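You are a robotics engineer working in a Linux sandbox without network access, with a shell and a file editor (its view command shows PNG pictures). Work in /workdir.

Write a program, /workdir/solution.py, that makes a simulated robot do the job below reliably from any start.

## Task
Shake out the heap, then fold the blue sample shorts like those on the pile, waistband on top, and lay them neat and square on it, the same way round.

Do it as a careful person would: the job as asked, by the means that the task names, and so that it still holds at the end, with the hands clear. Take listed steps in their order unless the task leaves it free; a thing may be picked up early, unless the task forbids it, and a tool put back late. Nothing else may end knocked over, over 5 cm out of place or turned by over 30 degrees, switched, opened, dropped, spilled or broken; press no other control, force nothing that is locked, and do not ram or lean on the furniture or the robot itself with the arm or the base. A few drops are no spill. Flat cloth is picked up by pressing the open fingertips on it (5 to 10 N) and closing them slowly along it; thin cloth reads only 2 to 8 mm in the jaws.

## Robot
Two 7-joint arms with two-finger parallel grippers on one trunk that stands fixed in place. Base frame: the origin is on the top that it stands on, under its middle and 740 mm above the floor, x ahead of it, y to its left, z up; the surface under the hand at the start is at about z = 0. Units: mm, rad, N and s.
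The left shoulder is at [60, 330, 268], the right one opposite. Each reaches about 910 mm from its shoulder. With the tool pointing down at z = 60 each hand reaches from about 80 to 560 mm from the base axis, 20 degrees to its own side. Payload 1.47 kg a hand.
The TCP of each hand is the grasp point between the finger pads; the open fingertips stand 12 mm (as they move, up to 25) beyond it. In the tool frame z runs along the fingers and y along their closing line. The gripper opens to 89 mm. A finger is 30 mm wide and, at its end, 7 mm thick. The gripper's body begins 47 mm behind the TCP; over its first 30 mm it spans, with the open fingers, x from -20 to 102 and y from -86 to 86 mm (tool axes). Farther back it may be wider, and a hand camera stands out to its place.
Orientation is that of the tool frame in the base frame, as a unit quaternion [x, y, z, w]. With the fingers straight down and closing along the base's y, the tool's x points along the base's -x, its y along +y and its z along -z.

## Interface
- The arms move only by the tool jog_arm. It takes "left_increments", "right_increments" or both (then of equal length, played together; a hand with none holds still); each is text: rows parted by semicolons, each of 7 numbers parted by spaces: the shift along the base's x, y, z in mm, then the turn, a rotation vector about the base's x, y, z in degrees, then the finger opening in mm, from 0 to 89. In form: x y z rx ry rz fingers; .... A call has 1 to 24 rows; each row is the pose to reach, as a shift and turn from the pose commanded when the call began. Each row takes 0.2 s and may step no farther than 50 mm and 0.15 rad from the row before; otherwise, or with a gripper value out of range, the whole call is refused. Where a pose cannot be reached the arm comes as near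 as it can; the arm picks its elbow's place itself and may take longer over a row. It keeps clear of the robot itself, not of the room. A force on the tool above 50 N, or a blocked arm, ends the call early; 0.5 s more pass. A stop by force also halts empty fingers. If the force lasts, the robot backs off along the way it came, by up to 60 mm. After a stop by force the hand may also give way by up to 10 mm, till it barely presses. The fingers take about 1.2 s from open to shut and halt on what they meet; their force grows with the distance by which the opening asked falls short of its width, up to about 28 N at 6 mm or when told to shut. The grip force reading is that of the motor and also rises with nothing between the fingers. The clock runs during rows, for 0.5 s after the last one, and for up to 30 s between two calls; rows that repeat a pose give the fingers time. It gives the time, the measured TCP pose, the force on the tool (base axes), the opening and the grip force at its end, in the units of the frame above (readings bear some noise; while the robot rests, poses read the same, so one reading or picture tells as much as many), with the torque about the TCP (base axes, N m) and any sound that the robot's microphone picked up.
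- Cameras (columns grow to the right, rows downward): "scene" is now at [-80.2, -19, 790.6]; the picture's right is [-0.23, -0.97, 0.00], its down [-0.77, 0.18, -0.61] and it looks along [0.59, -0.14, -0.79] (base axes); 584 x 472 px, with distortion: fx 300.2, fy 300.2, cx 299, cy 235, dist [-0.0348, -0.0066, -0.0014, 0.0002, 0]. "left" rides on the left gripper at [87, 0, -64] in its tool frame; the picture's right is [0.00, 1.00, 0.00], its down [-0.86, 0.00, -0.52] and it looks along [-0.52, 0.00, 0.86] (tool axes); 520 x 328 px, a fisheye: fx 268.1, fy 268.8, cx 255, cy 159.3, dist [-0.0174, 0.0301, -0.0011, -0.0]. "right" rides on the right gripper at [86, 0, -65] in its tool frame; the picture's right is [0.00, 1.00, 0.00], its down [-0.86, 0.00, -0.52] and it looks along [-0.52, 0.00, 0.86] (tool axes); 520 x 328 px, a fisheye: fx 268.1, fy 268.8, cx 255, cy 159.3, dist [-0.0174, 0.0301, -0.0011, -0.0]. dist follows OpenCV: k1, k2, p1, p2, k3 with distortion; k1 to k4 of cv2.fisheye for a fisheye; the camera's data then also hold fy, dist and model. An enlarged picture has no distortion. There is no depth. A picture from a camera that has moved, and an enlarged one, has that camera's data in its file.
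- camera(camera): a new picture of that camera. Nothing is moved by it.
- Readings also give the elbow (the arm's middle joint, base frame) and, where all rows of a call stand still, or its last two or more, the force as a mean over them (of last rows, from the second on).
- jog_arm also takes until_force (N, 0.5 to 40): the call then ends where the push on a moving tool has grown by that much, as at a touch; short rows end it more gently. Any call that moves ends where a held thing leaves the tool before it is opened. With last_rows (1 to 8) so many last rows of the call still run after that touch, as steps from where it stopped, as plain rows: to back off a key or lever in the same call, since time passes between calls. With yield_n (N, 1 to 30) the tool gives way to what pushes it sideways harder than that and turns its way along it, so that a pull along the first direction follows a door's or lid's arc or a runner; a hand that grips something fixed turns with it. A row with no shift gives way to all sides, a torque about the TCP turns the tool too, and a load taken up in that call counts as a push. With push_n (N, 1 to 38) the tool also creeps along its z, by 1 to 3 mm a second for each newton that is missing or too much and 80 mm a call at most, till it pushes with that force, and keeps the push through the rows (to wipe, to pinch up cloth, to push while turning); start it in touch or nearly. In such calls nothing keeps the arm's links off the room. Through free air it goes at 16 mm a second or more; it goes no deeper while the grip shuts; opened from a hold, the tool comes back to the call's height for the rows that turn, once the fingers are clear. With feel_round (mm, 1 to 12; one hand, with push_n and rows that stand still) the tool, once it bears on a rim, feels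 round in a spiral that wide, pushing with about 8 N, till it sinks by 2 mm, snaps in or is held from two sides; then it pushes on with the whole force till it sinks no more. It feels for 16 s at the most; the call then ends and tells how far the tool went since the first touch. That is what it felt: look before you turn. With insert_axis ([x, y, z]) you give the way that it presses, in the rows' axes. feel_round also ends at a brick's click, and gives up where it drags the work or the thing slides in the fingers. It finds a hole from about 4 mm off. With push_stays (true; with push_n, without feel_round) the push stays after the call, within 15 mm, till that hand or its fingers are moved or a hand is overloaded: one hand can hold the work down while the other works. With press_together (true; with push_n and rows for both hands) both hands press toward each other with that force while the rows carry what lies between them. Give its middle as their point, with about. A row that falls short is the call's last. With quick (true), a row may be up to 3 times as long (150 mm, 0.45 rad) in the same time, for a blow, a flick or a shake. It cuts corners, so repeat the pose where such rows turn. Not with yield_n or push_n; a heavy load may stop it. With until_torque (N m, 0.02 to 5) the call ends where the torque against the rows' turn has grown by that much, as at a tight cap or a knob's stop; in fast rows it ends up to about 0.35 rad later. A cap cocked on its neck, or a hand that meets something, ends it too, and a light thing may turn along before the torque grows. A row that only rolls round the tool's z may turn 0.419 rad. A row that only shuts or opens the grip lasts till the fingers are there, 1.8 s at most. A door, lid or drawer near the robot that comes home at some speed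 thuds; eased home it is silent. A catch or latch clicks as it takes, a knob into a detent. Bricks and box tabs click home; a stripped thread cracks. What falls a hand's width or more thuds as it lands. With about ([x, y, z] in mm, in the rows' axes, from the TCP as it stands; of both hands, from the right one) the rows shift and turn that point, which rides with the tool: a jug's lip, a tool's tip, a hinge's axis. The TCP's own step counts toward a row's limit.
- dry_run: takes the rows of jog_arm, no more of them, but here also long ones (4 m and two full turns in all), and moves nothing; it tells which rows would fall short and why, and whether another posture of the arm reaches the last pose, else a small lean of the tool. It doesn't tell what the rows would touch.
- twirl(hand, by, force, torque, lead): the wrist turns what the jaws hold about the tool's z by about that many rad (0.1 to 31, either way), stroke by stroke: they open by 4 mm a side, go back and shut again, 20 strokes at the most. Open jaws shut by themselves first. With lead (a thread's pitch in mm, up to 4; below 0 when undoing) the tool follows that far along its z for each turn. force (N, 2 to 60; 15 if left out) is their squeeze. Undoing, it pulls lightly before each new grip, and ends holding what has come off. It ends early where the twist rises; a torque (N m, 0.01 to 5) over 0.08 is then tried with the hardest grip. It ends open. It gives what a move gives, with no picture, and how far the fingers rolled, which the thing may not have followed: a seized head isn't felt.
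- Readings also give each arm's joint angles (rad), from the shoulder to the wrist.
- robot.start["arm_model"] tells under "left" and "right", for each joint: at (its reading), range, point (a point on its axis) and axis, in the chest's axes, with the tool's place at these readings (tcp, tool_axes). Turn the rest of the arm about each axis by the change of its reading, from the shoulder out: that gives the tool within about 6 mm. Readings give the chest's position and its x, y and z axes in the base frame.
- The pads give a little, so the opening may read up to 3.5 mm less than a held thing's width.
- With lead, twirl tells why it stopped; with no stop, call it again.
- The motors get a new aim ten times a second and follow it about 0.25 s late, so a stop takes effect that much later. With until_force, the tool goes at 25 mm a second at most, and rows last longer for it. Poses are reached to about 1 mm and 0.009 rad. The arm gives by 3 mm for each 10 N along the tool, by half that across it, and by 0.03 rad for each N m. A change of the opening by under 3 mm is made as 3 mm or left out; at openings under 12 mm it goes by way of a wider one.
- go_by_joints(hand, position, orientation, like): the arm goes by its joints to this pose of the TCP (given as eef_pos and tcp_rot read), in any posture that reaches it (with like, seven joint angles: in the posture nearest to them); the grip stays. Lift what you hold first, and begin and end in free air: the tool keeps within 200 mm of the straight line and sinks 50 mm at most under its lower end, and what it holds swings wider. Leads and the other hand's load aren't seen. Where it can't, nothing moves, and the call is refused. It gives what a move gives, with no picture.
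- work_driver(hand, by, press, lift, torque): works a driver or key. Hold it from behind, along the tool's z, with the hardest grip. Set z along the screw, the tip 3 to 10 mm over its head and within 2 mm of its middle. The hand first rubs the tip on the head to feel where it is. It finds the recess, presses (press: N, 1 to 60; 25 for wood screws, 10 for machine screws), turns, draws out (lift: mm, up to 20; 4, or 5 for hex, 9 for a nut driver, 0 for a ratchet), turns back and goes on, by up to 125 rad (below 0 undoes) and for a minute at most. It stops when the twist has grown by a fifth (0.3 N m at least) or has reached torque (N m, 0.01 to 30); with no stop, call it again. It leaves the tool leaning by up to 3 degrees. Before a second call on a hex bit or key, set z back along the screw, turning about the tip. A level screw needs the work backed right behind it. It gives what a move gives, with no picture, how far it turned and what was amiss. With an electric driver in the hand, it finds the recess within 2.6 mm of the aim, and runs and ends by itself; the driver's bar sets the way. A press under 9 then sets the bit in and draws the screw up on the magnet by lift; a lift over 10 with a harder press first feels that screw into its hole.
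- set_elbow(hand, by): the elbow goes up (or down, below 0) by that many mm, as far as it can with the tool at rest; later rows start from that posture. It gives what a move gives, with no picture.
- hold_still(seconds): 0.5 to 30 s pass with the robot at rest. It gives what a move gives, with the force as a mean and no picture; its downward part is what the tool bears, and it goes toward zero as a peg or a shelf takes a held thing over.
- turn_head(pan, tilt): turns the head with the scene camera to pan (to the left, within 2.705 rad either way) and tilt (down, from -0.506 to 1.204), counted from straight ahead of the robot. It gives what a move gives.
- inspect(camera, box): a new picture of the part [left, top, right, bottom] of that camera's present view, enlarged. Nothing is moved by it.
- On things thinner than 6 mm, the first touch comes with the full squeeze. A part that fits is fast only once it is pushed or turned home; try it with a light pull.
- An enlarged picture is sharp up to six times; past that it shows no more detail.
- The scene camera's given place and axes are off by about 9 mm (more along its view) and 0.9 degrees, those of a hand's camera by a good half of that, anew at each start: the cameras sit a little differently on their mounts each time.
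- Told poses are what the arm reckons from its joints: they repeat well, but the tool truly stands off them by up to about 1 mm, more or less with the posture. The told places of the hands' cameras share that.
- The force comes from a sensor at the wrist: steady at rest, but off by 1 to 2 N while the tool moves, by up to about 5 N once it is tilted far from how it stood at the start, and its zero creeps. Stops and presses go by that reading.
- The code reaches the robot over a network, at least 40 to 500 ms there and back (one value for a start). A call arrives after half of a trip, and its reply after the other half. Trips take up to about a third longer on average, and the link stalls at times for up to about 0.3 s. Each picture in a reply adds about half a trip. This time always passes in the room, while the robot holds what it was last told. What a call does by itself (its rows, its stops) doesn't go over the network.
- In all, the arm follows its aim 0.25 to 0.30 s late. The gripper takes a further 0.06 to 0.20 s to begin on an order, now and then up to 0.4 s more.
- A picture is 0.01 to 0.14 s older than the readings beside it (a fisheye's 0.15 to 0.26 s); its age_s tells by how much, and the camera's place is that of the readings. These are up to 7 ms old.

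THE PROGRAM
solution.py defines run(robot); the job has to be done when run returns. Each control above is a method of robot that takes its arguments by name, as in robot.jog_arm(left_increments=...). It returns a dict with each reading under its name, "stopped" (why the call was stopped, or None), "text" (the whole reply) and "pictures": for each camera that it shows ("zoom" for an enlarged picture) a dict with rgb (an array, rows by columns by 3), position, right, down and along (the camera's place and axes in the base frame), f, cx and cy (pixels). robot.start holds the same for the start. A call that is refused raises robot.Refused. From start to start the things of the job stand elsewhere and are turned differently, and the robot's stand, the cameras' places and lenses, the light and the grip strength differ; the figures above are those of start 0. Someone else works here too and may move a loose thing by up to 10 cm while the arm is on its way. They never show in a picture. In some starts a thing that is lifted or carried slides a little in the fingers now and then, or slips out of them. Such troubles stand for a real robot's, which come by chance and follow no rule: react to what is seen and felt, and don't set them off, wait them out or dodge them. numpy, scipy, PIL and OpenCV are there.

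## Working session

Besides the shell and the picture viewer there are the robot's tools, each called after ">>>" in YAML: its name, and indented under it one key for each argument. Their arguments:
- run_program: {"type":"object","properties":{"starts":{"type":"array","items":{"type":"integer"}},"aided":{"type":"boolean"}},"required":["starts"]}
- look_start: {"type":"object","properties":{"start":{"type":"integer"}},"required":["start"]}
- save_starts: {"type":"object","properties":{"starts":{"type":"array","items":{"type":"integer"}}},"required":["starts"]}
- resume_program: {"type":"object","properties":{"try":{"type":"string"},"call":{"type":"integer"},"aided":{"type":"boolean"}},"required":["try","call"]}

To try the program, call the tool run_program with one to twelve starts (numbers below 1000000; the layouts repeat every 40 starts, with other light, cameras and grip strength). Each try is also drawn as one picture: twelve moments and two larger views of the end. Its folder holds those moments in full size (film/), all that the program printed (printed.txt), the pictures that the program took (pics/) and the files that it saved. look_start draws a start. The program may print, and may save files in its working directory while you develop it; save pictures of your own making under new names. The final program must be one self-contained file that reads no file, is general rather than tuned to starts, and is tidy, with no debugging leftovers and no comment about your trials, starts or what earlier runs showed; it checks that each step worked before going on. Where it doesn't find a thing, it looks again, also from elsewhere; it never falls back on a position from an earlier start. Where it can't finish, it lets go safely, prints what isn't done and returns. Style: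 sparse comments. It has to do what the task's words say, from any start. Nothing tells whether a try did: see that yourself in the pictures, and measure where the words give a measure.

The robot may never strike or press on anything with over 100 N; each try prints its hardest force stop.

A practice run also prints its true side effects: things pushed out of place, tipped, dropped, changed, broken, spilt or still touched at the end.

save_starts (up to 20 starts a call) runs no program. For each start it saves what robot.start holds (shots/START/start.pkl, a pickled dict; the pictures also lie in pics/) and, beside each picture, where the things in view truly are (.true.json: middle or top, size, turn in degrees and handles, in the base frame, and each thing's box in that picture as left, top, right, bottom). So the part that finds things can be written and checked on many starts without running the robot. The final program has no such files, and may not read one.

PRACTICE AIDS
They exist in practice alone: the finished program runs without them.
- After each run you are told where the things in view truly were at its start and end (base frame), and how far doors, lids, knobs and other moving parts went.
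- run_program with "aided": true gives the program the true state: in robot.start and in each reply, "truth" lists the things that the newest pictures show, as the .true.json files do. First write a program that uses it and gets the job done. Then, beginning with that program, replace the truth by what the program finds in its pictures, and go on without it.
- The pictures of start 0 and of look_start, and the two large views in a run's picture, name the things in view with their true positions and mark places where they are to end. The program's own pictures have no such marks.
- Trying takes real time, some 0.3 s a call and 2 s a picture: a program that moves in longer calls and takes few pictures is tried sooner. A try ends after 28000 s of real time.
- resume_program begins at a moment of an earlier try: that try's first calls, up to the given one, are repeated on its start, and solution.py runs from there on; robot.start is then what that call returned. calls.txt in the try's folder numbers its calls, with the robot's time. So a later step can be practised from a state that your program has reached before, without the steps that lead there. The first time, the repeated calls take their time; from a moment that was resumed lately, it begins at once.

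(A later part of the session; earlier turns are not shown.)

```bash
cd /workdir; cat src/a_geom.py src/b_vision.py
```

```text
"""Shake out the blue shorts, fold them like those on the pile and lay them on it."""
from contextlib import suppress
from functools import partial
from itertools import permutations, takewhile

import cv2
import numpy as np
from scipy.ndimage import map_coordinates, maximum_filter1d, minimum_filter1d
from scipy.optimize import least_squares, minimize
from scipy.spatial.transform import Rotation as Rot

HANDS = ('left', 'right')
SIDES = (('left', 1), ('right', -1))
OTHER = {'left': 'right', 'right': 'left'}
SHOULDER = {'left': np.array([60., 330., 268.]), 'right': np.array([60., -330., 268.])}
UP = np.array([0., 0., 1.])


class Retry(Exception):
    """A step did not work; the garment has to be taken up again."""


class Missed(Retry):
    """A pinch came up empty; the garment still lies as it did."""


class Stuck(Exception):
    """The job cannot be finished."""


def unit(v):
    v = np.asarray(v, float)
    return v / (np.linalg.norm(v, axis=-1, keepdims=True) + 1e-9)


def at(p, z):
    return np.array([p[0], p[1], z], float)


def gap(p, q):
    return float(np.hypot(p[0] - q[0], p[1] - q[1]))


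def heading(v):
    return float(np.degrees(np.arctan2(v[1], v[0])))


def way(degrees):
    return np.array([np.cos(np.radians(degrees)), np.sin(np.radians(degrees)), 0.])


def wrap(angle, period=360):
    return (angle + period / 2) % period - period / 2


def bearing(hand, p):
    return heading(at(p, 0) - SHOULDER[hand])


class Frame:
    """A level frame on the table."""

    def __init__(self, origin, yaw):
        self.origin, self.yaw = at(origin, 0), float(yaw)
        self.x, self.y = way(yaw), way(yaw + 90)

    def point(self, x, y, z=0.):
        return self.origin + x * self.x + y * self.y + z * UP

    def world(self, xy, z=0.):
        return self.origin + np.asarray(xy, float) @ np.array([self.x, self.y]) + z * UP

    def local(self, p):
        return (np.asarray(p, float)[..., :2] - self.origin[:2]) @ np.array([self.x[:2], self.y[:2]]).T


# ---------------------------------------------------------------- seeing

CELL, FINE = 2.0, 0.8
AXES = ('right', 'down', 'along')
GAZES = ((-0.3, 0.98), (-0.65, 0.95), (0.25, 0.98))
MAP_LOW = np.array([-200., -700.])
MAP_XY = np.stack(np.mgrid[:560, :650], -1) * CELL + MAP_LOW


def project(cam, points):
    d = np.asarray(points, float) - cam['position']
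    x, y, z = (d @ cam[axis] for axis in AXES)
    k = cam.get('dist')
    if cam.get('model') == 'fisheye':
        r = np.hypot(x, y) + 1e-9
        t = np.arctan2(r, z)
        bent = t * np.polyval([*k[3::-1], 1], t * t) / r
        a, b, seen = x * bent, y * bent, t < 1.3
    else:
        a, b = x / np.maximum(z, 1), y / np.maximum(z, 1)
        r2 = a * a + b * b
        seen = (z > 1) & (r2 < 3)
        if k is not None:
            g = 1 + r2 * (k[0] + r2 * (k[1] + r2 * k[4]))
            a, b = (a * g + 2 * k[2] * a * b + k[3] * (r2 + 2 * a * a),
                    b * g + 2 * k[3] * a * b + k[2] * (r2 + 2 * b * b))
    uv = np.stack([cam['f'] * a + cam['cx'], cam.get('fy', cam['f']) * b + cam['cy']], -1)
    return np.where(seen[..., None], uv, -1e4)


def sample(cam, image, points, outside=0.):
    """The image's values at a 2-d array of points in space."""
    uv = project(cam, points).astype(np.float32)
    return cv2.remap(image.astype(np.float32), uv[..., 0], uv[..., 1], cv2.INTER_LINEAR,
                     borderValue=(outside,) * 4)


def from_above(cam, mask, z):
    return sample(cam, mask, np.dstack([MAP_XY, np.full(MAP_XY.shape[:2], z)])) > 0.5


def remounted(cam, fix):
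    """The camera turned by fix[:3] (rad) and shifted by fix[3:]."""
    turn = Rot.from_rotvec(fix[:3])
    axes = {axis: turn.apply(np.array(cam[axis], float)) for axis in AXES}
    return {**cam, **axes, 'position': cam['position'] + fix[3:]}


def chroma(cam):
    rgb = cv2.GaussianBlur(cam['rgb'].astype(np.float32), (0, 0), 1.0) + 3
    return np.log(rgb[..., [0, 2]] / rgb[..., [1]])


def table_colour(cam):
    near = np.stack(np.mgrid[-50:400:5, -250:200:5, 0:1], -1)[:, :, 0]
    values = sample(cam, chroma(cam), near, np.nan).reshape(-1, 2)
    values = values[np.isfinite(values).all(1) & (values.sum(1) < -0.08) & (values[:, 0] < 0.03)]
    return np.median(values, 0)


def colours(cam, tint):
    """Masks of blue cloth, bare table and red cloth, told by their hue relative to the table's."""
    red, blue = np.moveaxis(chroma(cam) - tint, -1, 0)
    cool = red < 0.06
    return cool & (blue > 0.115), cool & (blue <= 0.115), (red > 0.45) & (blue > -0.27)


def disc(radius):
    n = 2 * int(round(radius / CELL)) + 1
    return cv2.getStructuringElement(cv2.MORPH_ELLIPSE, (n, n))


def largest(mask):
    mask = cv2.morphologyEx(mask.astype(np.uint8), cv2.MORPH_OPEN, disc(2))
    mask = cv2.morphologyEx(mask, cv2.MORPH_CLOSE, disc(4))
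    count, labels, stats, _ = cv2.connectedComponentsWithStats(mask)
    return labels == 1 + np.argmax(stats[1:, 4]) if count > 1 else mask > 0


def outline(mask):
    """The outer contour, anticlockwise from above, in the base frame."""
    contours, _ = cv2.findContours(mask.astype(np.uint8), cv2.RETR_EXTERNAL, cv2.CHAIN_APPROX_NONE)
    return max(contours, key=cv2.contourArea)[:, 0, ::-1] * CELL + MAP_LOW


def polygon_mask(corners):
    image = np.zeros(MAP_XY.shape[:2], np.uint8)
    cv2.fillPoly(image, [np.round((corners[:, :2] - MAP_LOW) / CELL * 8)[:, ::-1].astype(np.int32)], 1, shift=3)
    return image > 0


def depth_map(mask):
    """Distance to the mask's edge in mm, positive inside."""
    inside, outside = (cv2.distanceTransform(m.astype(np.uint8), cv2.DIST_L2, 5) for m in (mask, ~mask))
    return (inside - outside - np.where(mask, 0.5, -0.5)) * CELL


def lookup(image, points, cell=CELL):
    ij = (np.asarray(points)[..., :2] - MAP_LOW) / cell
    return map_coordinates(image, ij.reshape(-1, 2).T, float, order=1, mode='nearest').reshape(ij.shape[:-1])


def finger_offset(cam, position, rotation, width):
    """How far, in pixels, the dark fingertips lie from where the camera's data put them."""
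    def fingers(back, grow):
        image = np.zeros(cam['rgb'].shape[:2], np.uint8)
        for side in (-1, 1):
            box = [(x, side * y, z) for x in (-15 - grow, 15 + grow) for z in (back, 12 + grow)
                   for y in (width / 2 - grow, width / 2 + 7 + grow)]
            uv = project(cam, position + rotation.apply(box))
            cv2.fillConvexPoly(image, cv2.convexHull((uv * 16).astype(np.int32)), 1, shift=4)
        return image > 0

    inside = fingers(-8, 0)
    around = fingers(0, 4) & ~fingers(-30, 0)
    if not inside.any() or not around.any():
        return None
    kernel = (around / around.sum() - inside / inside.sum()).astype(np.float32)
    rows, cols = np.nonzero(kernel)
    top, left = rows.min(), cols.min()
    grey = cv2.GaussianBlur(cam['rgb'].max(-1).astype(np.float32), (0, 0), 1)
    light = np.clip(grey / np.percentile(grey, 2), 1.5, 3)
    score = cv2.matchTemplate(light, kernel[top:rows.max() + 1, left:cols.max() + 1], cv2.TM_CCORR)
    row, col = np.unravel_index(np.argmax(score), score.shape)
    return np.array([col - left, row - top], float) if score[row, col] > 0.6 else None


def mount_error(sightings):
    """The turn and shift of the head camera that best explain where known points were seen."""
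    def misfit(fix):
        errors = [(project(remounted(cam, fix), p) - uv) * np.linalg.norm(p - cam['position']) / cam['f']
                  for cam, p, uv in sightings]
        return np.concatenate([*errors, fix[:3] / 0.016, fix[3:] / 9])

    fix = np.zeros(6)
    for loss in ('soft_l1', 'cauchy'):
        fix = least_squares(misfit, fix, loss=loss, f_scale=2, x_scale=[0.01] * 3 + [10] * 3).x
    return fix


class Table(Frame):
    """Origin at the far right corner, x along the far edge, y toward the wall behind."""

    def __init__(self, top):
        edge = outline(top)

        def fit(yaw):
            xy = Frame((0, 0), yaw).local(edge)
            low = np.percentile(xy, 3, axis=0)
            return (np.abs(xy - low) < 3).sum(), yaw, low

        _, yaw, low = max(map(fit, np.arange(60, 165, 0.5)), key=lambda found: found[0])
        super().__init__(Frame((0, 0), yaw).world(low), yaw)
        self.wall = self.local(edge)[:, 1].max()


# Outline of folded shorts seen from above: x toward the side seams, y toward the waistband.
FOLDED = np.array([(-124, -109), (97, -109), (113, -82), (124, 46), (108, 48), (108, 57), (41, 59),
                   (28, 81), (28, 113), (-127, 113)], float)

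# Outlines of the shorts halved and open: x from the waistband down the legs, y from the centre seam.
HALF = np.array([(0, 0), (0, 150), (222, 219), (375, 255), (400, 55), (240, 0)], float)
WHOLE = np.vstack([HALF[1:], HALF[-2:0:-1] * [1, -1]])
OPEN_AREA = 147000.


def along_polygon(corners, step=6):
    ends = np.roll(corners, -1, 0)
    return np.concatenate([np.linspace(a, b, max(1, int(gap(a, b) / step)), endpoint=False)
                           for a, b in zip(corners, ends)])


def fit_outline(mask, corners, frames, hidden=None):
    """The frame, near the best of those given, in which the mask matches the polygon, and the misfit in mm."""
    depth = np.minimum(np.abs(depth_map(mask)), 25)
    if hidden is not None:
        depth[depth_map(hidden) > -8] = 6
    edge = along_polygon(corners)

    def misfit(pose):
        return float(lookup(depth, Frame(pose[:2], pose[2]).world(edge)).mean())

    pose = min((np.array([*f.origin[:2], f.yaw]) for f in frames), key=misfit)
    best = minimize(misfit, pose, method='Nelder-Mead',
                    options={'initial_simplex': np.vstack([pose, pose + np.diag([8, 8, 4])])})
    return Frame(best.x[:2], best.x[2]), best.fun


def frames_over(mask, corners, yaws):
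    """Frames that put the polygon's middle on that of the mask."""
    middle, own = MAP_XY[mask].mean(0), MAP_XY[polygon_mask(corners)].mean(0)
    return [Frame(middle - Frame((0, 0), yaw).world(own)[:2], yaw) for yaw in yaws]


class Stitches:
    """The cloth's surface at FINE mm a pixel, for finding the thin dark lines of its seams."""

    def __init__(self, tiles, surface, mask):
        low, high = np.argwhere(mask).min(0), np.argwhere(mask).max(0) + 1

        def refined(image):
            part = image[low[0]:high[0], low[1]:high[1]].astype(np.float32)
            return cv2.resize(part, None, fx=CELL / FINE, fy=CELL / FINE)

        points, self.inside = refined(surface), refined(depth_map(mask) > 3)
        self.corner = MAP_LOW + low * CELL - (CELL - FINE) / 2
        self.grey, best = np.zeros((2, *self.inside.shape), np.float32)
        for cam in tiles:
            grey = np.log(cam['rgb'].sum(-1, dtype=np.float32) + 10)
            value = sample(cam, grey - cv2.GaussianBlur(grey, (0, 0), 12), points)
            uv = project(cam, points)
            border = np.minimum(uv, grey.shape[::-1] - uv).min(-1)
            self.grey, best = np.where(border > best, value, self.grey), np.maximum(border, best)

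    def lines(self, frame, low, size):
        """Over a rectangle of the frame: how dark the lines along its y are, and how steep the shading across them."""
        offset = (frame.point(*low)[:2] - self.corner) / FINE
        warp = np.column_stack([frame.y[:2], frame.x[:2], offset])[::-1]
        grey, inside = (cv2.warpAffine(image, warp, (int(size[1] / FINE), int(size[0] / FINE)),
                                       flags=cv2.INTER_LINEAR | cv2.WARP_INVERSE_MAP)
                        for image in (self.grey, self.inside))
        grey = cv2.GaussianBlur(grey, (0, 0), sigmaX=6 / FINE, sigmaY=1)
        before, after = np.roll(grey, 3, 0), np.roll(grey, -3, 0)
        return np.clip(np.minimum(before, after) - grey, 0, 0.05) * inside, np.abs(after - before)

    def waistband(self):
        """Points of the waistband's edge, told by a single seam beside a double one, and their outward ways."""
        size = np.hypot(*self.grey.shape) * FINE
        middle = self.corner + np.array(self.grey.shape) * FINE / 2
        points, outward = [], []
        for yaw in range(0, 180, 10):
            frame = Frame(middle, yaw)
            dip, slope = (image[:, ::5] for image in self.lines(frame, (-size / 2,) * 2, (size,) * 2))
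            wide = maximum_filter1d(dip, 3, axis=0)
            for scale in np.outer((1, -1), (0.72, 0.86, 1, 1.15)).ravel():
                second, between, single, behind = (round(mm * scale / FINE) for mm in (6, 13.5, 21, -11))
                seams = np.minimum.reduce([dip / 1.5, np.roll(wide, second, 0), 1.3 * np.roll(wide, single, 0)])
                clutter = (0.15 * np.maximum(np.roll(slope, between, 0), np.roll(slope, behind, 0))
                           + 0.5 * np.roll(wide, between, 0))
                found = np.argwhere(seams - clutter > 0.008) * [FINE, 5 * FINE] - size / 2
                points.append(frame.world(found - [34 * scale, 0])[:, :2])
                outward.append(np.tile(-np.sign(scale) * frame.x[:2], (len(found), 1)))
        return np.vstack(points), np.vstack(outward)

    def centre_seam(self, frame):
        """The frame shifted along its y and turned so that its x runs on the centre seam, or None."""
        best = (0.006, None)
        for turn in range(-16, 17, 2):
            across = Frame(frame.origin, frame.yaw + turn + 90)
            dip = self.lines(across, (-50, -150), (100, 100))[0]
            dip = np.minimum(*(half.mean(1) for half in np.array_split(dip, 2, axis=1)))
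            if dip.max() > best[0]:
                best = dip.max(), Frame(across.point(np.argmax(dip) * FINE - 50, 0), frame.yaw + turn)
        log('seam', round(best[0], 4), best[1] and frame.local(best[1].origin))  # DEV
        return best[1]


class Shape:
    """The blue cloth on a surface, which is given as the point in space for each map cell."""

    def __init__(self, mask, surface, tiles):
        self.mask, self.cells, self.edge = mask, MAP_XY[mask], outline(mask)
        self.share = len(self.cells) * CELL ** 2 / OPEN_AREA
        round_ = disc(36).astype(np.float32)
        kernels = (round_, *(round_ * (np.indices(round_.shape) - len(round_) // 2)))
        fill, *pull = (lookup(cv2.filter2D(mask.astype(np.float32), -1, (k / round_.sum()).astype(np.float32)),
                              self.edge) for k in kernels)
        self.fill, self.inward = fill, unit(np.column_stack(pull))
        self.corners = np.nonzero((fill == minimum_filter1d(fill, 31, mode='wrap')) & (fill < 0.43))[0]
        self.stitches = Stitches(tiles, surface, mask)
        self.waist, outward = self.stitches.waistband()
        near = [np.linalg.norm(self.edge[:, None] - self.waist - gape * outward, axis=-1) < 17 for gape in (0, 16)]
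        self.band = ((near[0] | near[1]) & (self.inward @ outward.T < -0.3)).sum(1) >= 7
        self.surface, self.tiles = surface, tiles  # DEV

    def corner(self, near, reach=45):
        """The sharpest place on the outline within reach of a point."""
        distance = np.linalg.norm(self.edge - near[:2], axis=1)
        if distance.min() > reach:
            raise Retry('a corner is not where it should be')
        return self.edge[np.argmin(self.fill + distance / 1000 + (distance > reach))]

    def crossing(self, frame, y):
        """The least x at which the cloth lies on a line of the frame."""
        xs = np.arange(-60., 100.)
        return xs[np.argmax(lookup(self.mask, frame.world(np.column_stack([xs, np.full(len(xs), y)]))) > 0.5)]

    def waistband(self, expected):
        """The two corners, anticlockwise, between which the outline is the waistband, or None.

        Less evidence will do on that part of the outline where it is expected."""
        count, best = len(self.edge), (0, None)
        for ends in map(list, permutations(self.corners, 2)):
            stretch = (ends[0] + np.arange((ends[1] - ends[0]) % count)) % count
            length, banded, dull = gap(*self.edge[ends]), self.band[stretch].mean(), self.fill[ends]
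            bulge = Frame(self.edge[ends[0]], heading(np.diff(self.edge[ends], axis=0)[0])).local(self.edge[stretch])[:, 1]
            likely = expected[ends].all() and banded > 0.12 and np.ptp(bulge) < 75
            sure = banded > 0.6 and dull.max() < 0.385 and np.ptp(bulge) < 45
            if 215 < length < 330 and len(stretch) * CELL < 1.25 * length and (likely or sure):
                score = len(stretch) * banded + 200 * (0.86 - dull.sum())
                best = max(best, (score, ends), key=lambda found: found[0])
        return best[1] and self.edge[best[1]]

    def inner_hems(self, frame, joint=None):
        """The inner hem corners of the left and the right leg; twice the same point if the legs meet at y = joint."""
        x, y = frame.local(self.edge).T
        notch = np.nonzero((x > 170) & (np.abs(y) < 60))[0]
        if not len(notch):
            raise Retry('the legs do not lie flat')
        crotch = notch[np.argmin(x[notch])]
        walks = ((crotch + side * np.arange(100)) % len(x) for side in (1, -1))
        hems = np.array([walk[np.argmax(x[walk] - side * y[walk])] for walk, side in zip(walks, (1, -1))])
        if self.fill[crotch] > 0.57 and x[hems].min() - x[crotch] > 30:
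            return self.edge[hems]
        if joint is None:
            raise Retry('one leg lies over the other')
        hem = notch[np.argmin(np.abs(y[notch] - joint))]
        return self.edge[[hem, hem]]


class Eye:
    """The head camera, corrected by where it sees the robot's own fingers."""

    def __init__(self, robot):
        self.robot, self.fix, self.sightings, self.told = robot, np.zeros(6), [], None
        self.turn(*GAZES[0])
        self.tint = table_colour(self.told)

    def turn(self, pan, tilt):
        self.robot.turn_head(pan=pan, tilt=tilt)
        before, self.told = self.told, self.robot.camera(camera='scene')['pictures']['scene']
        if before:
            old, new = (np.array([cam[axis] for axis in AXES]) for cam in (before, self.told))
            self.fix = (self.fix.reshape(2, 3) @ old.T @ new).ravel()

    def whole(self):
        return remounted(self.robot.camera(camera='scene')['pictures']['scene'], self.fix)

    def close_up(self, points, margin=0):
        uv = project(remounted(self.told, self.fix), points)
        size = np.array(self.told['rgb'].shape[1::-1]) - 1
        low = np.clip(uv.min(0) - margin, 0, size - 40)
        high = np.clip(uv.max(0) + margin, low + 40, size)
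        reply = self.robot.inspect(camera='scene', box=[int(v) for v in (*low, *high)])
        log_truth(reply)  # DEV
        return remounted(reply['pictures']['zoom'], self.fix)

    def tiles(self, points, zoom=4.5):
        """Close-ups that between them show the points."""
        cam = remounted(self.told, self.fix)
        uv = project(cam, points)
        low, size = uv.min(0), np.ptp(uv, axis=0) + 1
        counts = np.ceil(size * zoom / cam['rgb'].shape[1::-1])
        tile = ((uv - low) / size * counts).astype(int)
        return [self.close_up(points[(tile == t).all(1)], 5) for t in np.unique(tile, axis=0)]

    def shape(self, surface, allowed, thickness=0):
        """The blue cloth within the allowed part of the map, or None."""
        cam = self.close_up(surface[::10, ::10][allowed[::10, ::10]])
        blue = colours(cam, self.tint)[0]
        for lift in {-thickness / 2, thickness / 2}:
            allowed = allowed & (sample(cam, blue, surface + lift * UP) > 0.5)
        mask = largest(allowed)
        if mask.sum() * CELL ** 2 < 0.06 * OPEN_AREA:
            return None
        Shape.cam = cam  # DEV
        return Shape(mask, surface, self.tiles(surface[mask][::20]))

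    def sight_fingers(self, position, rotation, width):
        across, down = self.told['right'], self.told['down']
        cam = self.close_up([position - 110 * across - 90 * down, position + 110 * across + 90 * down])
        offset = finger_offset(cam, position, rotation, width)
        if offset is not None:
            tips = position + rotation.apply([0, 0, 6])
            self.sightings.append((cam, tips, project(cam, tips) + offset))

    def calibrate(self):
        self.fix = mount_error(self.sightings)
```

```bash
cd /workdir; cat src/c_motion.py src/d_room.py
```

```text
# ---------------------------------------------------------------- moving

UPPER_ARM, FOREARM, TOOL, WRIST_OFFSET = 297.7, 351.2, 247., 76.
WRIST_RANGE = (215., 615.)
WALL_CLEARANCE = 142.
EXTRA_LEANS = np.arange(-60, 61, 1.5)
PARKED = {'left': np.array([450., 420., 380.]), 'right': np.array([640., -440., 380.])}
OPEN = 89
MAX_TWIST = 160
# Balls (x, y, z in the tool frame, radius) that fill the gripper, its camera and the wrist.
HAND_BALLS = np.array([(0, 45, -70, 34), (0, -45, -70, 34), (85, 0, -80, 30), (75, 0, -125, 40), (0, 0, -150, 50),
                       (0, 0, -235, 50)], float)


def tool_rotation(face, lean):
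    """Fingers down with the hand camera toward face, then tipped by the level vector lean (degrees)."""
    upright = Rot.from_matrix(np.column_stack([way(face), way(face - 90), -UP]))
    return Rot.from_rotvec(np.cross(lean, UP), degrees=True) * upright


def easy_face(hand, p, ridge):
    """Of the two faces that pinch up a ridge with this heading, the one that twists the wrist less."""
    return bearing(hand, p) + wrap(ridge - bearing(hand, p), 180)


def line_faces(holds):
    """Faces for the first of these two-handed holds, along the hands' line, that suit all of them."""
    lines = np.array([heading(hold['left'] - hold['right']) for hold in holds])

    def twist(hand, flip):
        angles = np.unwrap(lines + flip - [bearing(hand, hold[hand]) for hold in holds], period=360)
        return np.abs(angles - angles[0] + wrap(angles[0])).max()

    flips = [(0, 0), (180, 180), (0, 180)] + [(180, 0)] * (gap(*holds[0].values()) > 260)
    best = min(flips, key=lambda pair: max(map(twist, HANDS, pair)))
    log('twists', [round(twist(h, f)) for h, f in zip(HANDS, best)])  # DEV
    return {hand: lines[0] + flip for hand, flip in zip(HANDS, best)}


def level(x, span, z):
    return {hand: (x, side * span / 2, z) for hand, side in SIDES}


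def lean_apart(points, extra=0):
    """For two hands close together: the leans that keep their wrists apart."""
    line = at(points['right'] - points['left'], 0)
    return {hand: side * unit(line) * (extra + max(0, 250 - np.linalg.norm(line)) / 6) for hand, side in SIDES}


def arm_shape(hand, p, leans):
    """The wrist as seen from the shoulder and the place of the raised elbow, for each lean."""
    tilt = np.radians(np.linalg.norm(leans, axis=-1, keepdims=True))
    pointing = np.sin(tilt) * unit(leans) - np.cos(tilt) * UP
    flange = p - TOOL * pointing - SHOULDER[hand]
    wrist = flange - WRIST_OFFSET * unit(np.cross(pointing, np.cross(UP, flange)))
    length = np.linalg.norm(wrist, axis=-1, keepdims=True)
    bend = np.clip((UPPER_ARM ** 2 + length ** 2 - FOREARM ** 2) / (2 * UPPER_ARM * length), -1, 1)
    rise = np.arcsin(wrist[..., 2:] / length) + np.arccos(bend)
    elbow = np.cos(rise) * unit(wrist * [1, 1, 0]) + np.sin(rise) * UP
    return wrist, SHOULDER[hand] + UPPER_ARM * elbow


def arms_apart(poses):
    """The free distance between the two arms at {hand: (position, face, lean)}."""
    balls = []
    for hand, (p, face, lean) in poses.items():
        wrist, elbow = arm_shape(hand, p, lean)
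        balls.append(np.vstack([p + tool_rotation(face, lean).apply(HAND_BALLS[:, :3]),
                                np.linspace(SHOULDER[hand] + wrist, elbow, 5)]))
    radii = np.append(HAND_BALLS[:, 3], [50] * 5)
    return (np.linalg.norm(balls[0][:, None] - balls[1], axis=-1) - radii[:, None] - radii).min()


class Arms:
    """Both hands, moved through waypoints (position, face, lean, opening); None keeps a value."""

    def __init__(self, robot):
        self.robot, self.last, self.table = robot, robot.start, None
        self.opening = {hand: OPEN for hand in HANDS}

    def position(self, hand):
        return np.array(self.last[hand + '_eef_pos'], float)

    def rotation(self, hand):
        return Rot.from_quat(self.last[hand + '_tcp_rot'])

    def force(self, hand):
        return np.array(self.last[hand + '_contact_force'], float)

    def width(self, hand):
        return self.last[hand + '_width']

    def stance(self, hand):
        x, _, z = self.rotation(hand).as_matrix().T
        lean = unit(at(z, 0)) * np.degrees(np.arccos(np.clip(-z[2], -1, 1)))
        return heading(Rot.from_rotvec(np.cross(UP, lean), degrees=True).apply(x)), lean

    def leans(self, hand, p, lean=0., along=None):
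        """Leans round the wished one, and by how many mm each overstretches the arm or nears the wall."""
        p = np.asarray(p, float)[..., None, :]
        out = unit((p - SHOULDER[hand]) * [1, 1, 0])
        leans = lean + EXTRA_LEANS[:, None] * (out if along is None else way(along))
        wrist, elbow = arm_shape(hand, p, leans)
        length = np.linalg.norm(wrist, axis=-1)
        excess = (np.abs(length - np.clip(length, *WRIST_RANGE)) + np.maximum(0, 130 - (wrist * out).sum(-1))
                  + np.maximum(0, WALL_CLEARANCE - self.clearance(elbow)) / 2)
        return leans, excess + np.maximum(0, np.linalg.norm(leans, axis=-1) - 55) * 10

    def clearance(self, elbow):
        return self.table.wall - self.table.local(elbow)[..., 1] if self.table else np.inf

    def fit_lean(self, hand, p, lean=0., along=None):
        leans, excess = self.leans(hand, p, lean, along)
        return leans[np.argmin(excess + 0.2 * np.abs(EXTRA_LEANS))]

    def strain(self, hand, p):
        """The lean in degrees that places need, with a surcharge next to the robot's own parts."""
        parts = ((SHOULDER[hand], 190 - p[..., 2] / 15), (SHOULDER[OTHER[hand]], 280), (np.zeros(3), 190))
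        near = sum(np.maximum(0, room - np.linalg.norm((p - part)[..., :2], axis=-1)) for part, room in parts)
        near += np.maximum(0, 160 - p[..., 0])
        return near + np.min(6 * self.leans(hand, p)[1] + np.abs(EXTRA_LEANS), axis=-1)

    def jog(self, paths, **options):
        """Plays rows (position, rotation, opening); False if the arms did not get through them."""
        for first in range(0, len(next(iter(paths.values()))), 24):
            rows = {}
            for hand, path in paths.items():
                origin, back = self.position(hand), self.rotation(hand).inv()
                part = path[first:first + 24]
                rows[hand + '_increments'] = ';'.join(
                    ' '.join(f'{v:.2f}' for v in (*(p - origin), *(q * back).as_rotvec(degrees=True), w))
                    for p, q, w in part)
                self.opening[hand] = part[-1][2]
            self.last = self.robot.jog_arm(**rows, **options)
            log_jog(self, {h: path[first:first + 24][-1] for h, path in paths.items()})  # DEV
            if self.last['stopped'] or 'out of reach' in self.last['text']:
                return False
        return True

    def move(self, routes, step=45, hold=0, **options):
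        """Moves the hands together through their waypoints, by step mm a row; False if the way is not free."""
        quick = step > 48
        poses = {h: (self.position(h), *self.stance(h)) for h in HANDS}
        nearest = min(0, arms_apart(poses) - 5)
        now = {h: (self.position(h), *self.stance(h), self.opening[h]) for h in routes}
        paths = {h: [(now[h][0], self.rotation(h), now[h][3])] for h in routes}
        least = {h: min(WALL_CLEARANCE - 24, self.clearance(arm_shape(h, now[h][0], now[h][2])[1]) - 5) for h in routes}
        for leg in zip(*routes.values()):
            goal = {}
            for h, waypoint in zip(routes, leg):
                p, face, lean, w = (old if new is None else new for old, new in zip(now[h], waypoint))
                out = bearing(h, now[h][0])
                now[h] = (now[h][0], out + wrap(now[h][1] - out), *now[h][2:])
                out += wrap(bearing(h, p) - out)
                goal[h] = (np.array(p, float), out + wrap(face - out), self.fit_lean(h, p, lean), w)
            count = 1 + int(max(max(np.linalg.norm(goal[h][0] - now[h][0]) / step, abs(goal[h][1] - now[h][1]) / 44)
                                for h in routes) - 0.01)
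            for t in np.arange(1, count + 1) / count:
                steps = {}
                for h in routes:
                    p, face, lean = (a + (b - a) * t for a, b in zip(now[h][:3], goal[h][:3]))
                    lean = self.fit_lean(h, p, lean)
                    if self.clearance(arm_shape(h, p, lean)[1]) < least[h]:
                        log('BLOCKED wall', h, p)  # DEV
                        return False
                    poses[h] = p, face, lean
                    turned = tool_rotation(face, lean)
                    steps[h] = p - paths[h][-1][0], (turned * paths[h][-1][1].inv()).as_rotvec()
                if arms_apart(poses) < nearest:
                    log('BLOCKED arms', round(arms_apart(poses)), poses)  # DEV
                    return False
                parts = 1 + int(max(np.linalg.norm(turn) for _, turn in steps.values()) / (0.4 if quick else 0.135))
                for h, (shift, turn) in steps.items():
                    p, q, _ = paths[h][-1]
                    paths[h] += [(p + shift * u, Rot.from_rotvec(turn * u) * q, goal[h][3])
                                 for u in np.arange(1, parts + 1) / parts]
            now = goal
        if quick:
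            options['quick'] = True
        return self.jog({h: path[1:] + path[-1:] * hold for h, path in paths.items()}, **options)

    def unwind(self, hand, p):
        """Goes by the joints to an upright pose with the elbow on top and the wrist mid-range."""
        out = bearing(hand, p)
        swing = np.radians(out) * (1 if hand == 'right' else -1)
        self.last = self.robot.go_by_joints(
            hand=hand, position=[float(v) for v in p], like=[swing, 0, 0, 1.7, 0, 1.2, 0],
            orientation=[float(v) for v in tool_rotation(out, np.zeros(3)).as_quat()])

    def park(self, hands=HANDS):
        def go(movers):
            return self.move({h: [(at(self.position(h), max(190, self.position(h)[2])), None, None, None),
                                  (PARKED[h], bearing(h, PARKED[h]), 0, OPEN)] for h in movers}, step=120, hold=1)

        if not go(hands):
            for hand in hands * 2:
                go([hand])
        for hand in hands:
            if abs(self.last[hand + '_joint angles'][2]) > 0.7 and self.position(hand)[2] > 150:
                self.unwind(hand, PARKED[hand])

    def span(self):
        return gap(self.position('left'), self.position('right'))

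    def across(self, place, stations, leans=None, **options):
        """Carries with both hands through stations {hand: (x, y, z)}, the grips turning with their line."""
        def polar(left, right, near):
            return np.array([*(left + right) / 2, gap(left, right), near + wrap(heading(left - right) - near),
                             left[2] - right[2]])

        first = last = polar(*map(self.position, HANDS), 0)
        routes = {hand: [] for hand in HANDS}
        for station, lean in zip(stations, leans or [0] * len(stations)):
            goal = polar(*(place.point(*station[hand]) for hand in HANDS), last[4])
            for *middle, span, line, rise in np.linspace(last, goal, 2 + int(abs(goal[4] - last[4]) / 25))[1:]:
                points = {hand: middle + side * (span * way(line) + rise * UP) / 2 for hand, side in SIDES}
                faces = {}
                for hand, p in points.items():
                    before, after = bearing(hand, self.position(hand)), bearing(hand, p)
                    twist = wrap(self.stance(hand)[0] - before) + line - first[4] - wrap(after - before)
                    faces[hand] = after + np.clip(twist, -MAX_TWIST, MAX_TWIST)
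                for hand, pose in self.side_by_side(points, faces, lean).items():
                    routes[hand].append((*pose, 0))
            last = goal
        self.carry(routes, **options)

    def side_by_side(self, points, faces, lean):
        """Poses for both hands, leaning apart as far as they have to."""
        for extra in range(0, 25, 4):
            poses = {h: (p, faces[h], self.fit_lean(h, p, lean + lean_apart(points, extra)[h])) for h, p in points.items()}
            if arms_apart(poses) > 14:
                break
        return poses

    def lead(self, place, stations, face, **options):
        """Carries with one hand through stations, facing at the place's origin as nearly that way as it can."""
        hand, = stations[0]
        twist = np.clip(wrap(face - bearing(hand, place.origin)), -120, 120)
        points = [place.point(*station[hand]) for station in stations]
        self.carry({hand: [(p, bearing(hand, p) + twist, 0, 0) for p in points]}, **options)

    def come_down(self, spots):
        """Brings each hand's fingertips just over its spot (position, face, opening)."""
        routes, apart = {}, lean_apart({hand: spots.get(hand, [self.position(hand)])[0] for hand in HANDS})
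        for hand, (p, face, opening) in spots.items():
            lean = self.fit_lean(hand, p + 30 * UP, (len(spots) - 1) * (apart[hand] @ way(face)) * way(face), face)
            routes[hand] = [(p + z * UP, face, lean, opening) for z in (150, 70, 30 if opening else 38)]
        if not (self.move({hand: route[:2] for hand, route in routes.items()}, step=100, hold=1)
                and self.move({hand: route[2:] for hand, route in routes.items()}, step=20)):
            raise Missed('a hand did not get to the cloth')

    def pinch(self, spots):
        """Presses the open fingertips on the cloth and closes them slowly along it."""
        self.come_down(spots)
        widest = max(self.opening[hand] for hand in spots)
        widths = [widest] * 3 + list(np.arange(widest, 15, -7)) + [0] * 2
        self.press({hand: np.minimum(widths, self.opening[hand]) for hand in spots})
        loose = [hand for hand in spots if self.holds(hand) and self.last[hand + '_grip_force'] < 15]
        if loose:
            _V[0] += 1; V = (_V[0] + int(self.table.origin[0])) % 3; before = {h: (self.width(h), self.last[h + '_grip_force']) for h in loose}  # DEV
            self.press({hand: [(self.width(hand) + 7, self.width(hand) + 3.2, max(5.5, self.width(hand) + 0.5))[V], 0, 0] for hand in loose})
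            for h in loose: log('REPRESS', V, *before[h], '->', self.width(h), self.last[h + '_grip_force'])  # DEV
        if not all(map(self.holds, spots)):
            raise Missed('a pinch came up empty')

    def press(self, openings):
        self.jog({h: [(self.position(h), self.rotation(h), w) for w in widths] for h, widths in openings.items()}, push_n=7)

    def slide(self, hand, p, face, shift):
        """Presses the shut fingers on the cloth and draws it over the table."""
        self.come_down({hand: (p, face, 0)})
        steps = [0] * 4 + list(np.linspace(0, 1, 2 + int(np.linalg.norm(shift) / 12))) + [1]
        self.jog({hand: [(self.position(hand) + t * shift, self.rotation(hand), 0) for t in steps]}, push_n=5)
        self.park([hand])

    def holds(self, hand):
        return self.opening[hand] == 0 and self.width(hand) > 0.6

    def check_hold(self, hands):
        if not all(map(self.holds, hands)):
            raise Retry('the cloth slipped out of the fingers')

    def carry(self, routes, **options):
        done = self.move(routes, **options)
        self.check_hold(routes)
        if not done and 'until_force' not in options:
            raise Retry('the hands did not get where they should')

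    def shut(self):
        return [hand for hand in HANDS if self.opening[hand] == 0]

    def lift(self, z, step=45):
        self.carry({hand: [(at(self.position(hand), z), None, None, 0)] for hand in self.shut()}, step=step)

    def middle(self):
        """The frame under the two hands, with its y toward the left one."""
        left, right = map(self.position, HANDS)
        return Frame((left + right) / 2, heading(left - right) - 90)

    def shake(self, ease=0):
        """Shakes up and down and to and fro; the hands pump toward each other and end that much closer."""
        hands = self.shut()
        place = self.middle() if len(hands) == 2 else Frame((0, 0), bearing(hands[0], self.position(hands[0])) + 90)
        swings = [(-45, 0.6, -80), (45, 0.15, 0), (-45, 0.6, -80), (45, 0.15, 0), (0, 0.6, -80)] + [(0, 0.5, 0)] * 3
        self.jog({h: [(self.position(h) + place.point(x, -side * y * ease, z) - place.origin, self.rotation(h), 0)
                      for x, y, z in swings] for h, side in SIDES if h in hands}, quick=True)
        self.check_hold(hands)

    def widen(self, extra, **options):
        shift = extra / 2 * self.middle().y
        self.carry({h: [(self.position(h) + side * shift, None, None, 0)] for h, side in SIDES}, step=10, **options)

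    def stretch(self, span):
        """Draws the hands apart to the span, or till the cloth is taut."""
        if span > self.span() + 10:
            self.widen(span - self.span(), until_force=5)
            if self.last['stopped']:
                self.widen(-7)

    def let_go(self, hands, drift=0):
        self.jog({h: [(self.position(h) + t * drift, self.rotation(h), 50) for t in (0, 0.3, 0.65, 1)[:1 + 3 * np.any(drift)]]
                  for h in hands})
        self.park(hands)


# ---------------------------------------------------------------- choosing places

PILE_TOP = 38.
LOW = 33            # height of the hands when they put cloth down
BOARD = np.array([(-140, -130), (140, -130), (140, 130), (-140, 130)], float)


def crowding(left, right):
    """A cost for how near the two forearms come, seen from above, with the hands at these places."""
    back, higher = np.array([0, 70, 140, 210, 300, 390]), np.array([0, 0, 0, 0, 30, 30])
    arms = [p[..., None, :] + back[:, None] * unit(SHOULDER[hand][:2] - p)[..., None, :]
            for hand, p in zip(HANDS, (left, right))]
    distance = np.linalg.norm(arms[0][..., None, :] - arms[1][..., None, :, :], axis=-1)
    least = (distance + higher + higher[:, None]).min((-1, -2))
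    return np.maximum(0, 175 - least) ** 2 / 30 + np.maximum(0, 130 - least) ** 2


def crowding_parked(hand, points):
    places = {hand: points, OTHER[hand]: PARKED[OTHER[hand]][:2]}
    return crowding(places['left'], places['right'])


def scatter(corners):
    """Points spread evenly over a polygon."""
    return MAP_XY[::18, ::18][polygon_mask(corners)[::18, ::18]]


class Room:
    """Where on the table there is space, and how hard each hand has to lean to get there."""
    STEP = 40

    def __init__(self, arms, bare, pile):
        self.arms, self.efforts = arms, {}
        xy = arms.table.local(MAP_XY)
        top = (xy > 0).all(-1) & (xy[..., 1] < arms.table.wall)
        self.top = depth_map(top)
        self.view = (self.top > -40) & (MAP_XY[..., 0] > 30) & (np.abs(MAP_XY[..., 1] + 60) < 500)
        self.bare = depth_map(top & self.view & bare & ~polygon_mask(pile.world(BOARD)))
        self.pile = depth_map(polygon_mask(pile.world(FOLDED)))
        self.even = np.maximum(self.bare, self.pile - 10)
        self.ground = PILE_TOP * np.clip(1 + self.pile / 45, 0, 1)

    def effort(self, hand, z, points):
        z = 50 * round(z / 50)
        if (hand, z) not in self.efforts:
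            stride = int(self.STEP / CELL)
            grid = MAP_XY[::stride, ::stride]
            self.efforts[hand, z] = self.arms.strain(hand, np.dstack([grid, np.full(grid.shape[:2], z)]))
        return lookup(self.efforts[hand, z], points, self.STEP)

    def on_ground(self, xy, z=0.):
        return at(xy, lookup(self.ground, at(xy, 0)) + z)

    def raised(self, place, station):
        """The station, higher by the pile's height where a hand is near the pile."""
        return {hand: (x, y, z + PILE_TOP * np.clip(lookup(self.pile, place.point(x, y)) / 30 + 3.3, 0, 1))
                for hand, (x, y, z) in station.items()}

    def off_edges(self, spots, ways):
        """The spots, moved along their ways to where the ground is even, and how far they moved."""
        shift = 12 * np.argmin([self.edge_cost(spots + 12 * k * ways, 30) + 8 * k for k in range(5)], 0)
        return spots + shift[:, None] * ways, shift

    def edge_cost(self, points, margin):
        return np.maximum(0, margin - lookup(self.even, points)) ** 2 / 15 + 15 * (lookup(self.pile, points) > 0)

    def pinch_cost(self, hand, points, margin=30):
        return self.edge_cost(points, margin) + self.effort(hand, 0, points) ** 2 / 15

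    def lone_cost(self, hand, points):
        return self.pinch_cost(hand, points) + crowding_parked(hand, points)

    def pair_cost(self, left, right, margin=30):
        return self.pinch_cost('left', left, margin) + self.pinch_cost('right', right, margin) + crowding(left, right)

    def cost(self, origins, yaw, cloth=(), pairs=(), grips=(), holds=(), under=(), bare=(), beyond=()):
        def spots(xy):
            return origins + Frame((0, 0), yaw).world(xy[:2])[:2]

        total = np.zeros(origins.shape[:-1])
        if len(cloth):
            points = np.array([spots(xy) for xy in cloth])
            overhang = np.clip(0.5 - lookup(self.top, points) / 50, 0, 1).mean(0)
            total += (60 * overhang) ** 2 + (400 * np.maximum(0, overhang - 0.08)) ** 2
            total += 60 * (lookup(self.bare, points) < 0).mean(0)
        for xy in under:
            total += np.maximum(0, 180 - lookup(self.top, spots(xy))) / 3 + 10 * (lookup(self.bare, spots(xy)) < 100)
        for xy in bare:
            total += np.clip(25 - lookup(self.bare, spots(xy)), 0, 70) ** 2 / 30
        for xy in beyond:
            total += np.maximum(0, lookup(self.top, spots(xy))) ** 2 / 10
        for pair in pairs:
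            a, b = map(spots, pair)
            wish = np.minimum(self.pair_cost(a, b, 55), self.pair_cost(b, a, 55))
            total += np.minimum(wish, 12 * np.sqrt(wish))
        if len(grips):
            total += self.pair_cost(*map(spots, grips), 45)
        for station in holds:
            if len(station) == 2:
                total += crowding(*(spots(station[hand]) for hand in HANDS))
            for hand, (*xy, z) in station.items():
                effort = self.effort(hand, z, spots(xy))
                if len(station) == 1:
                    total += crowding_parked(hand, spots(xy))
                if z <= LOW:
                    total += np.maximum(0, 20 - lookup(self.top, spots(xy))) ** 2 / 5
                total += effort ** 2 / 100 + np.maximum(0, effort - 40) ** 2 / 3
        return total

    def arrange(self, options, near=None):
        """Picks among (tag, yaw, surcharge, needs) the cheapest, and its frame.

        needs lists, in that frame: points of lying cloth; points to be pinched next, by either hand (pairs) or by
        left and right (grips); stations {hand: (x, y, z)} on the way (holds); and points that should be well
        inside the table (under), on its bare top (bare) or off it (beyond)."""
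        origins = np.stack(np.mgrid[130:800:15, -500:150:15], -1).astype(float)
        best = (np.inf,)
        for tag, yaw, surcharge, needs in options:
            total = self.cost(origins, yaw, **needs) + surcharge
            if near:
                total += np.linalg.norm(origins - near, axis=-1) / 20
            if total.min() < best[0]:
                best = total.min(), tag, Frame(origins.reshape(-1, 2)[np.argmin(total)], yaw)
        log('arrange', round(best[0]), str(best[1])[:3], best[2].origin, best[2].yaw)  # DEV
        return best[1:]
```

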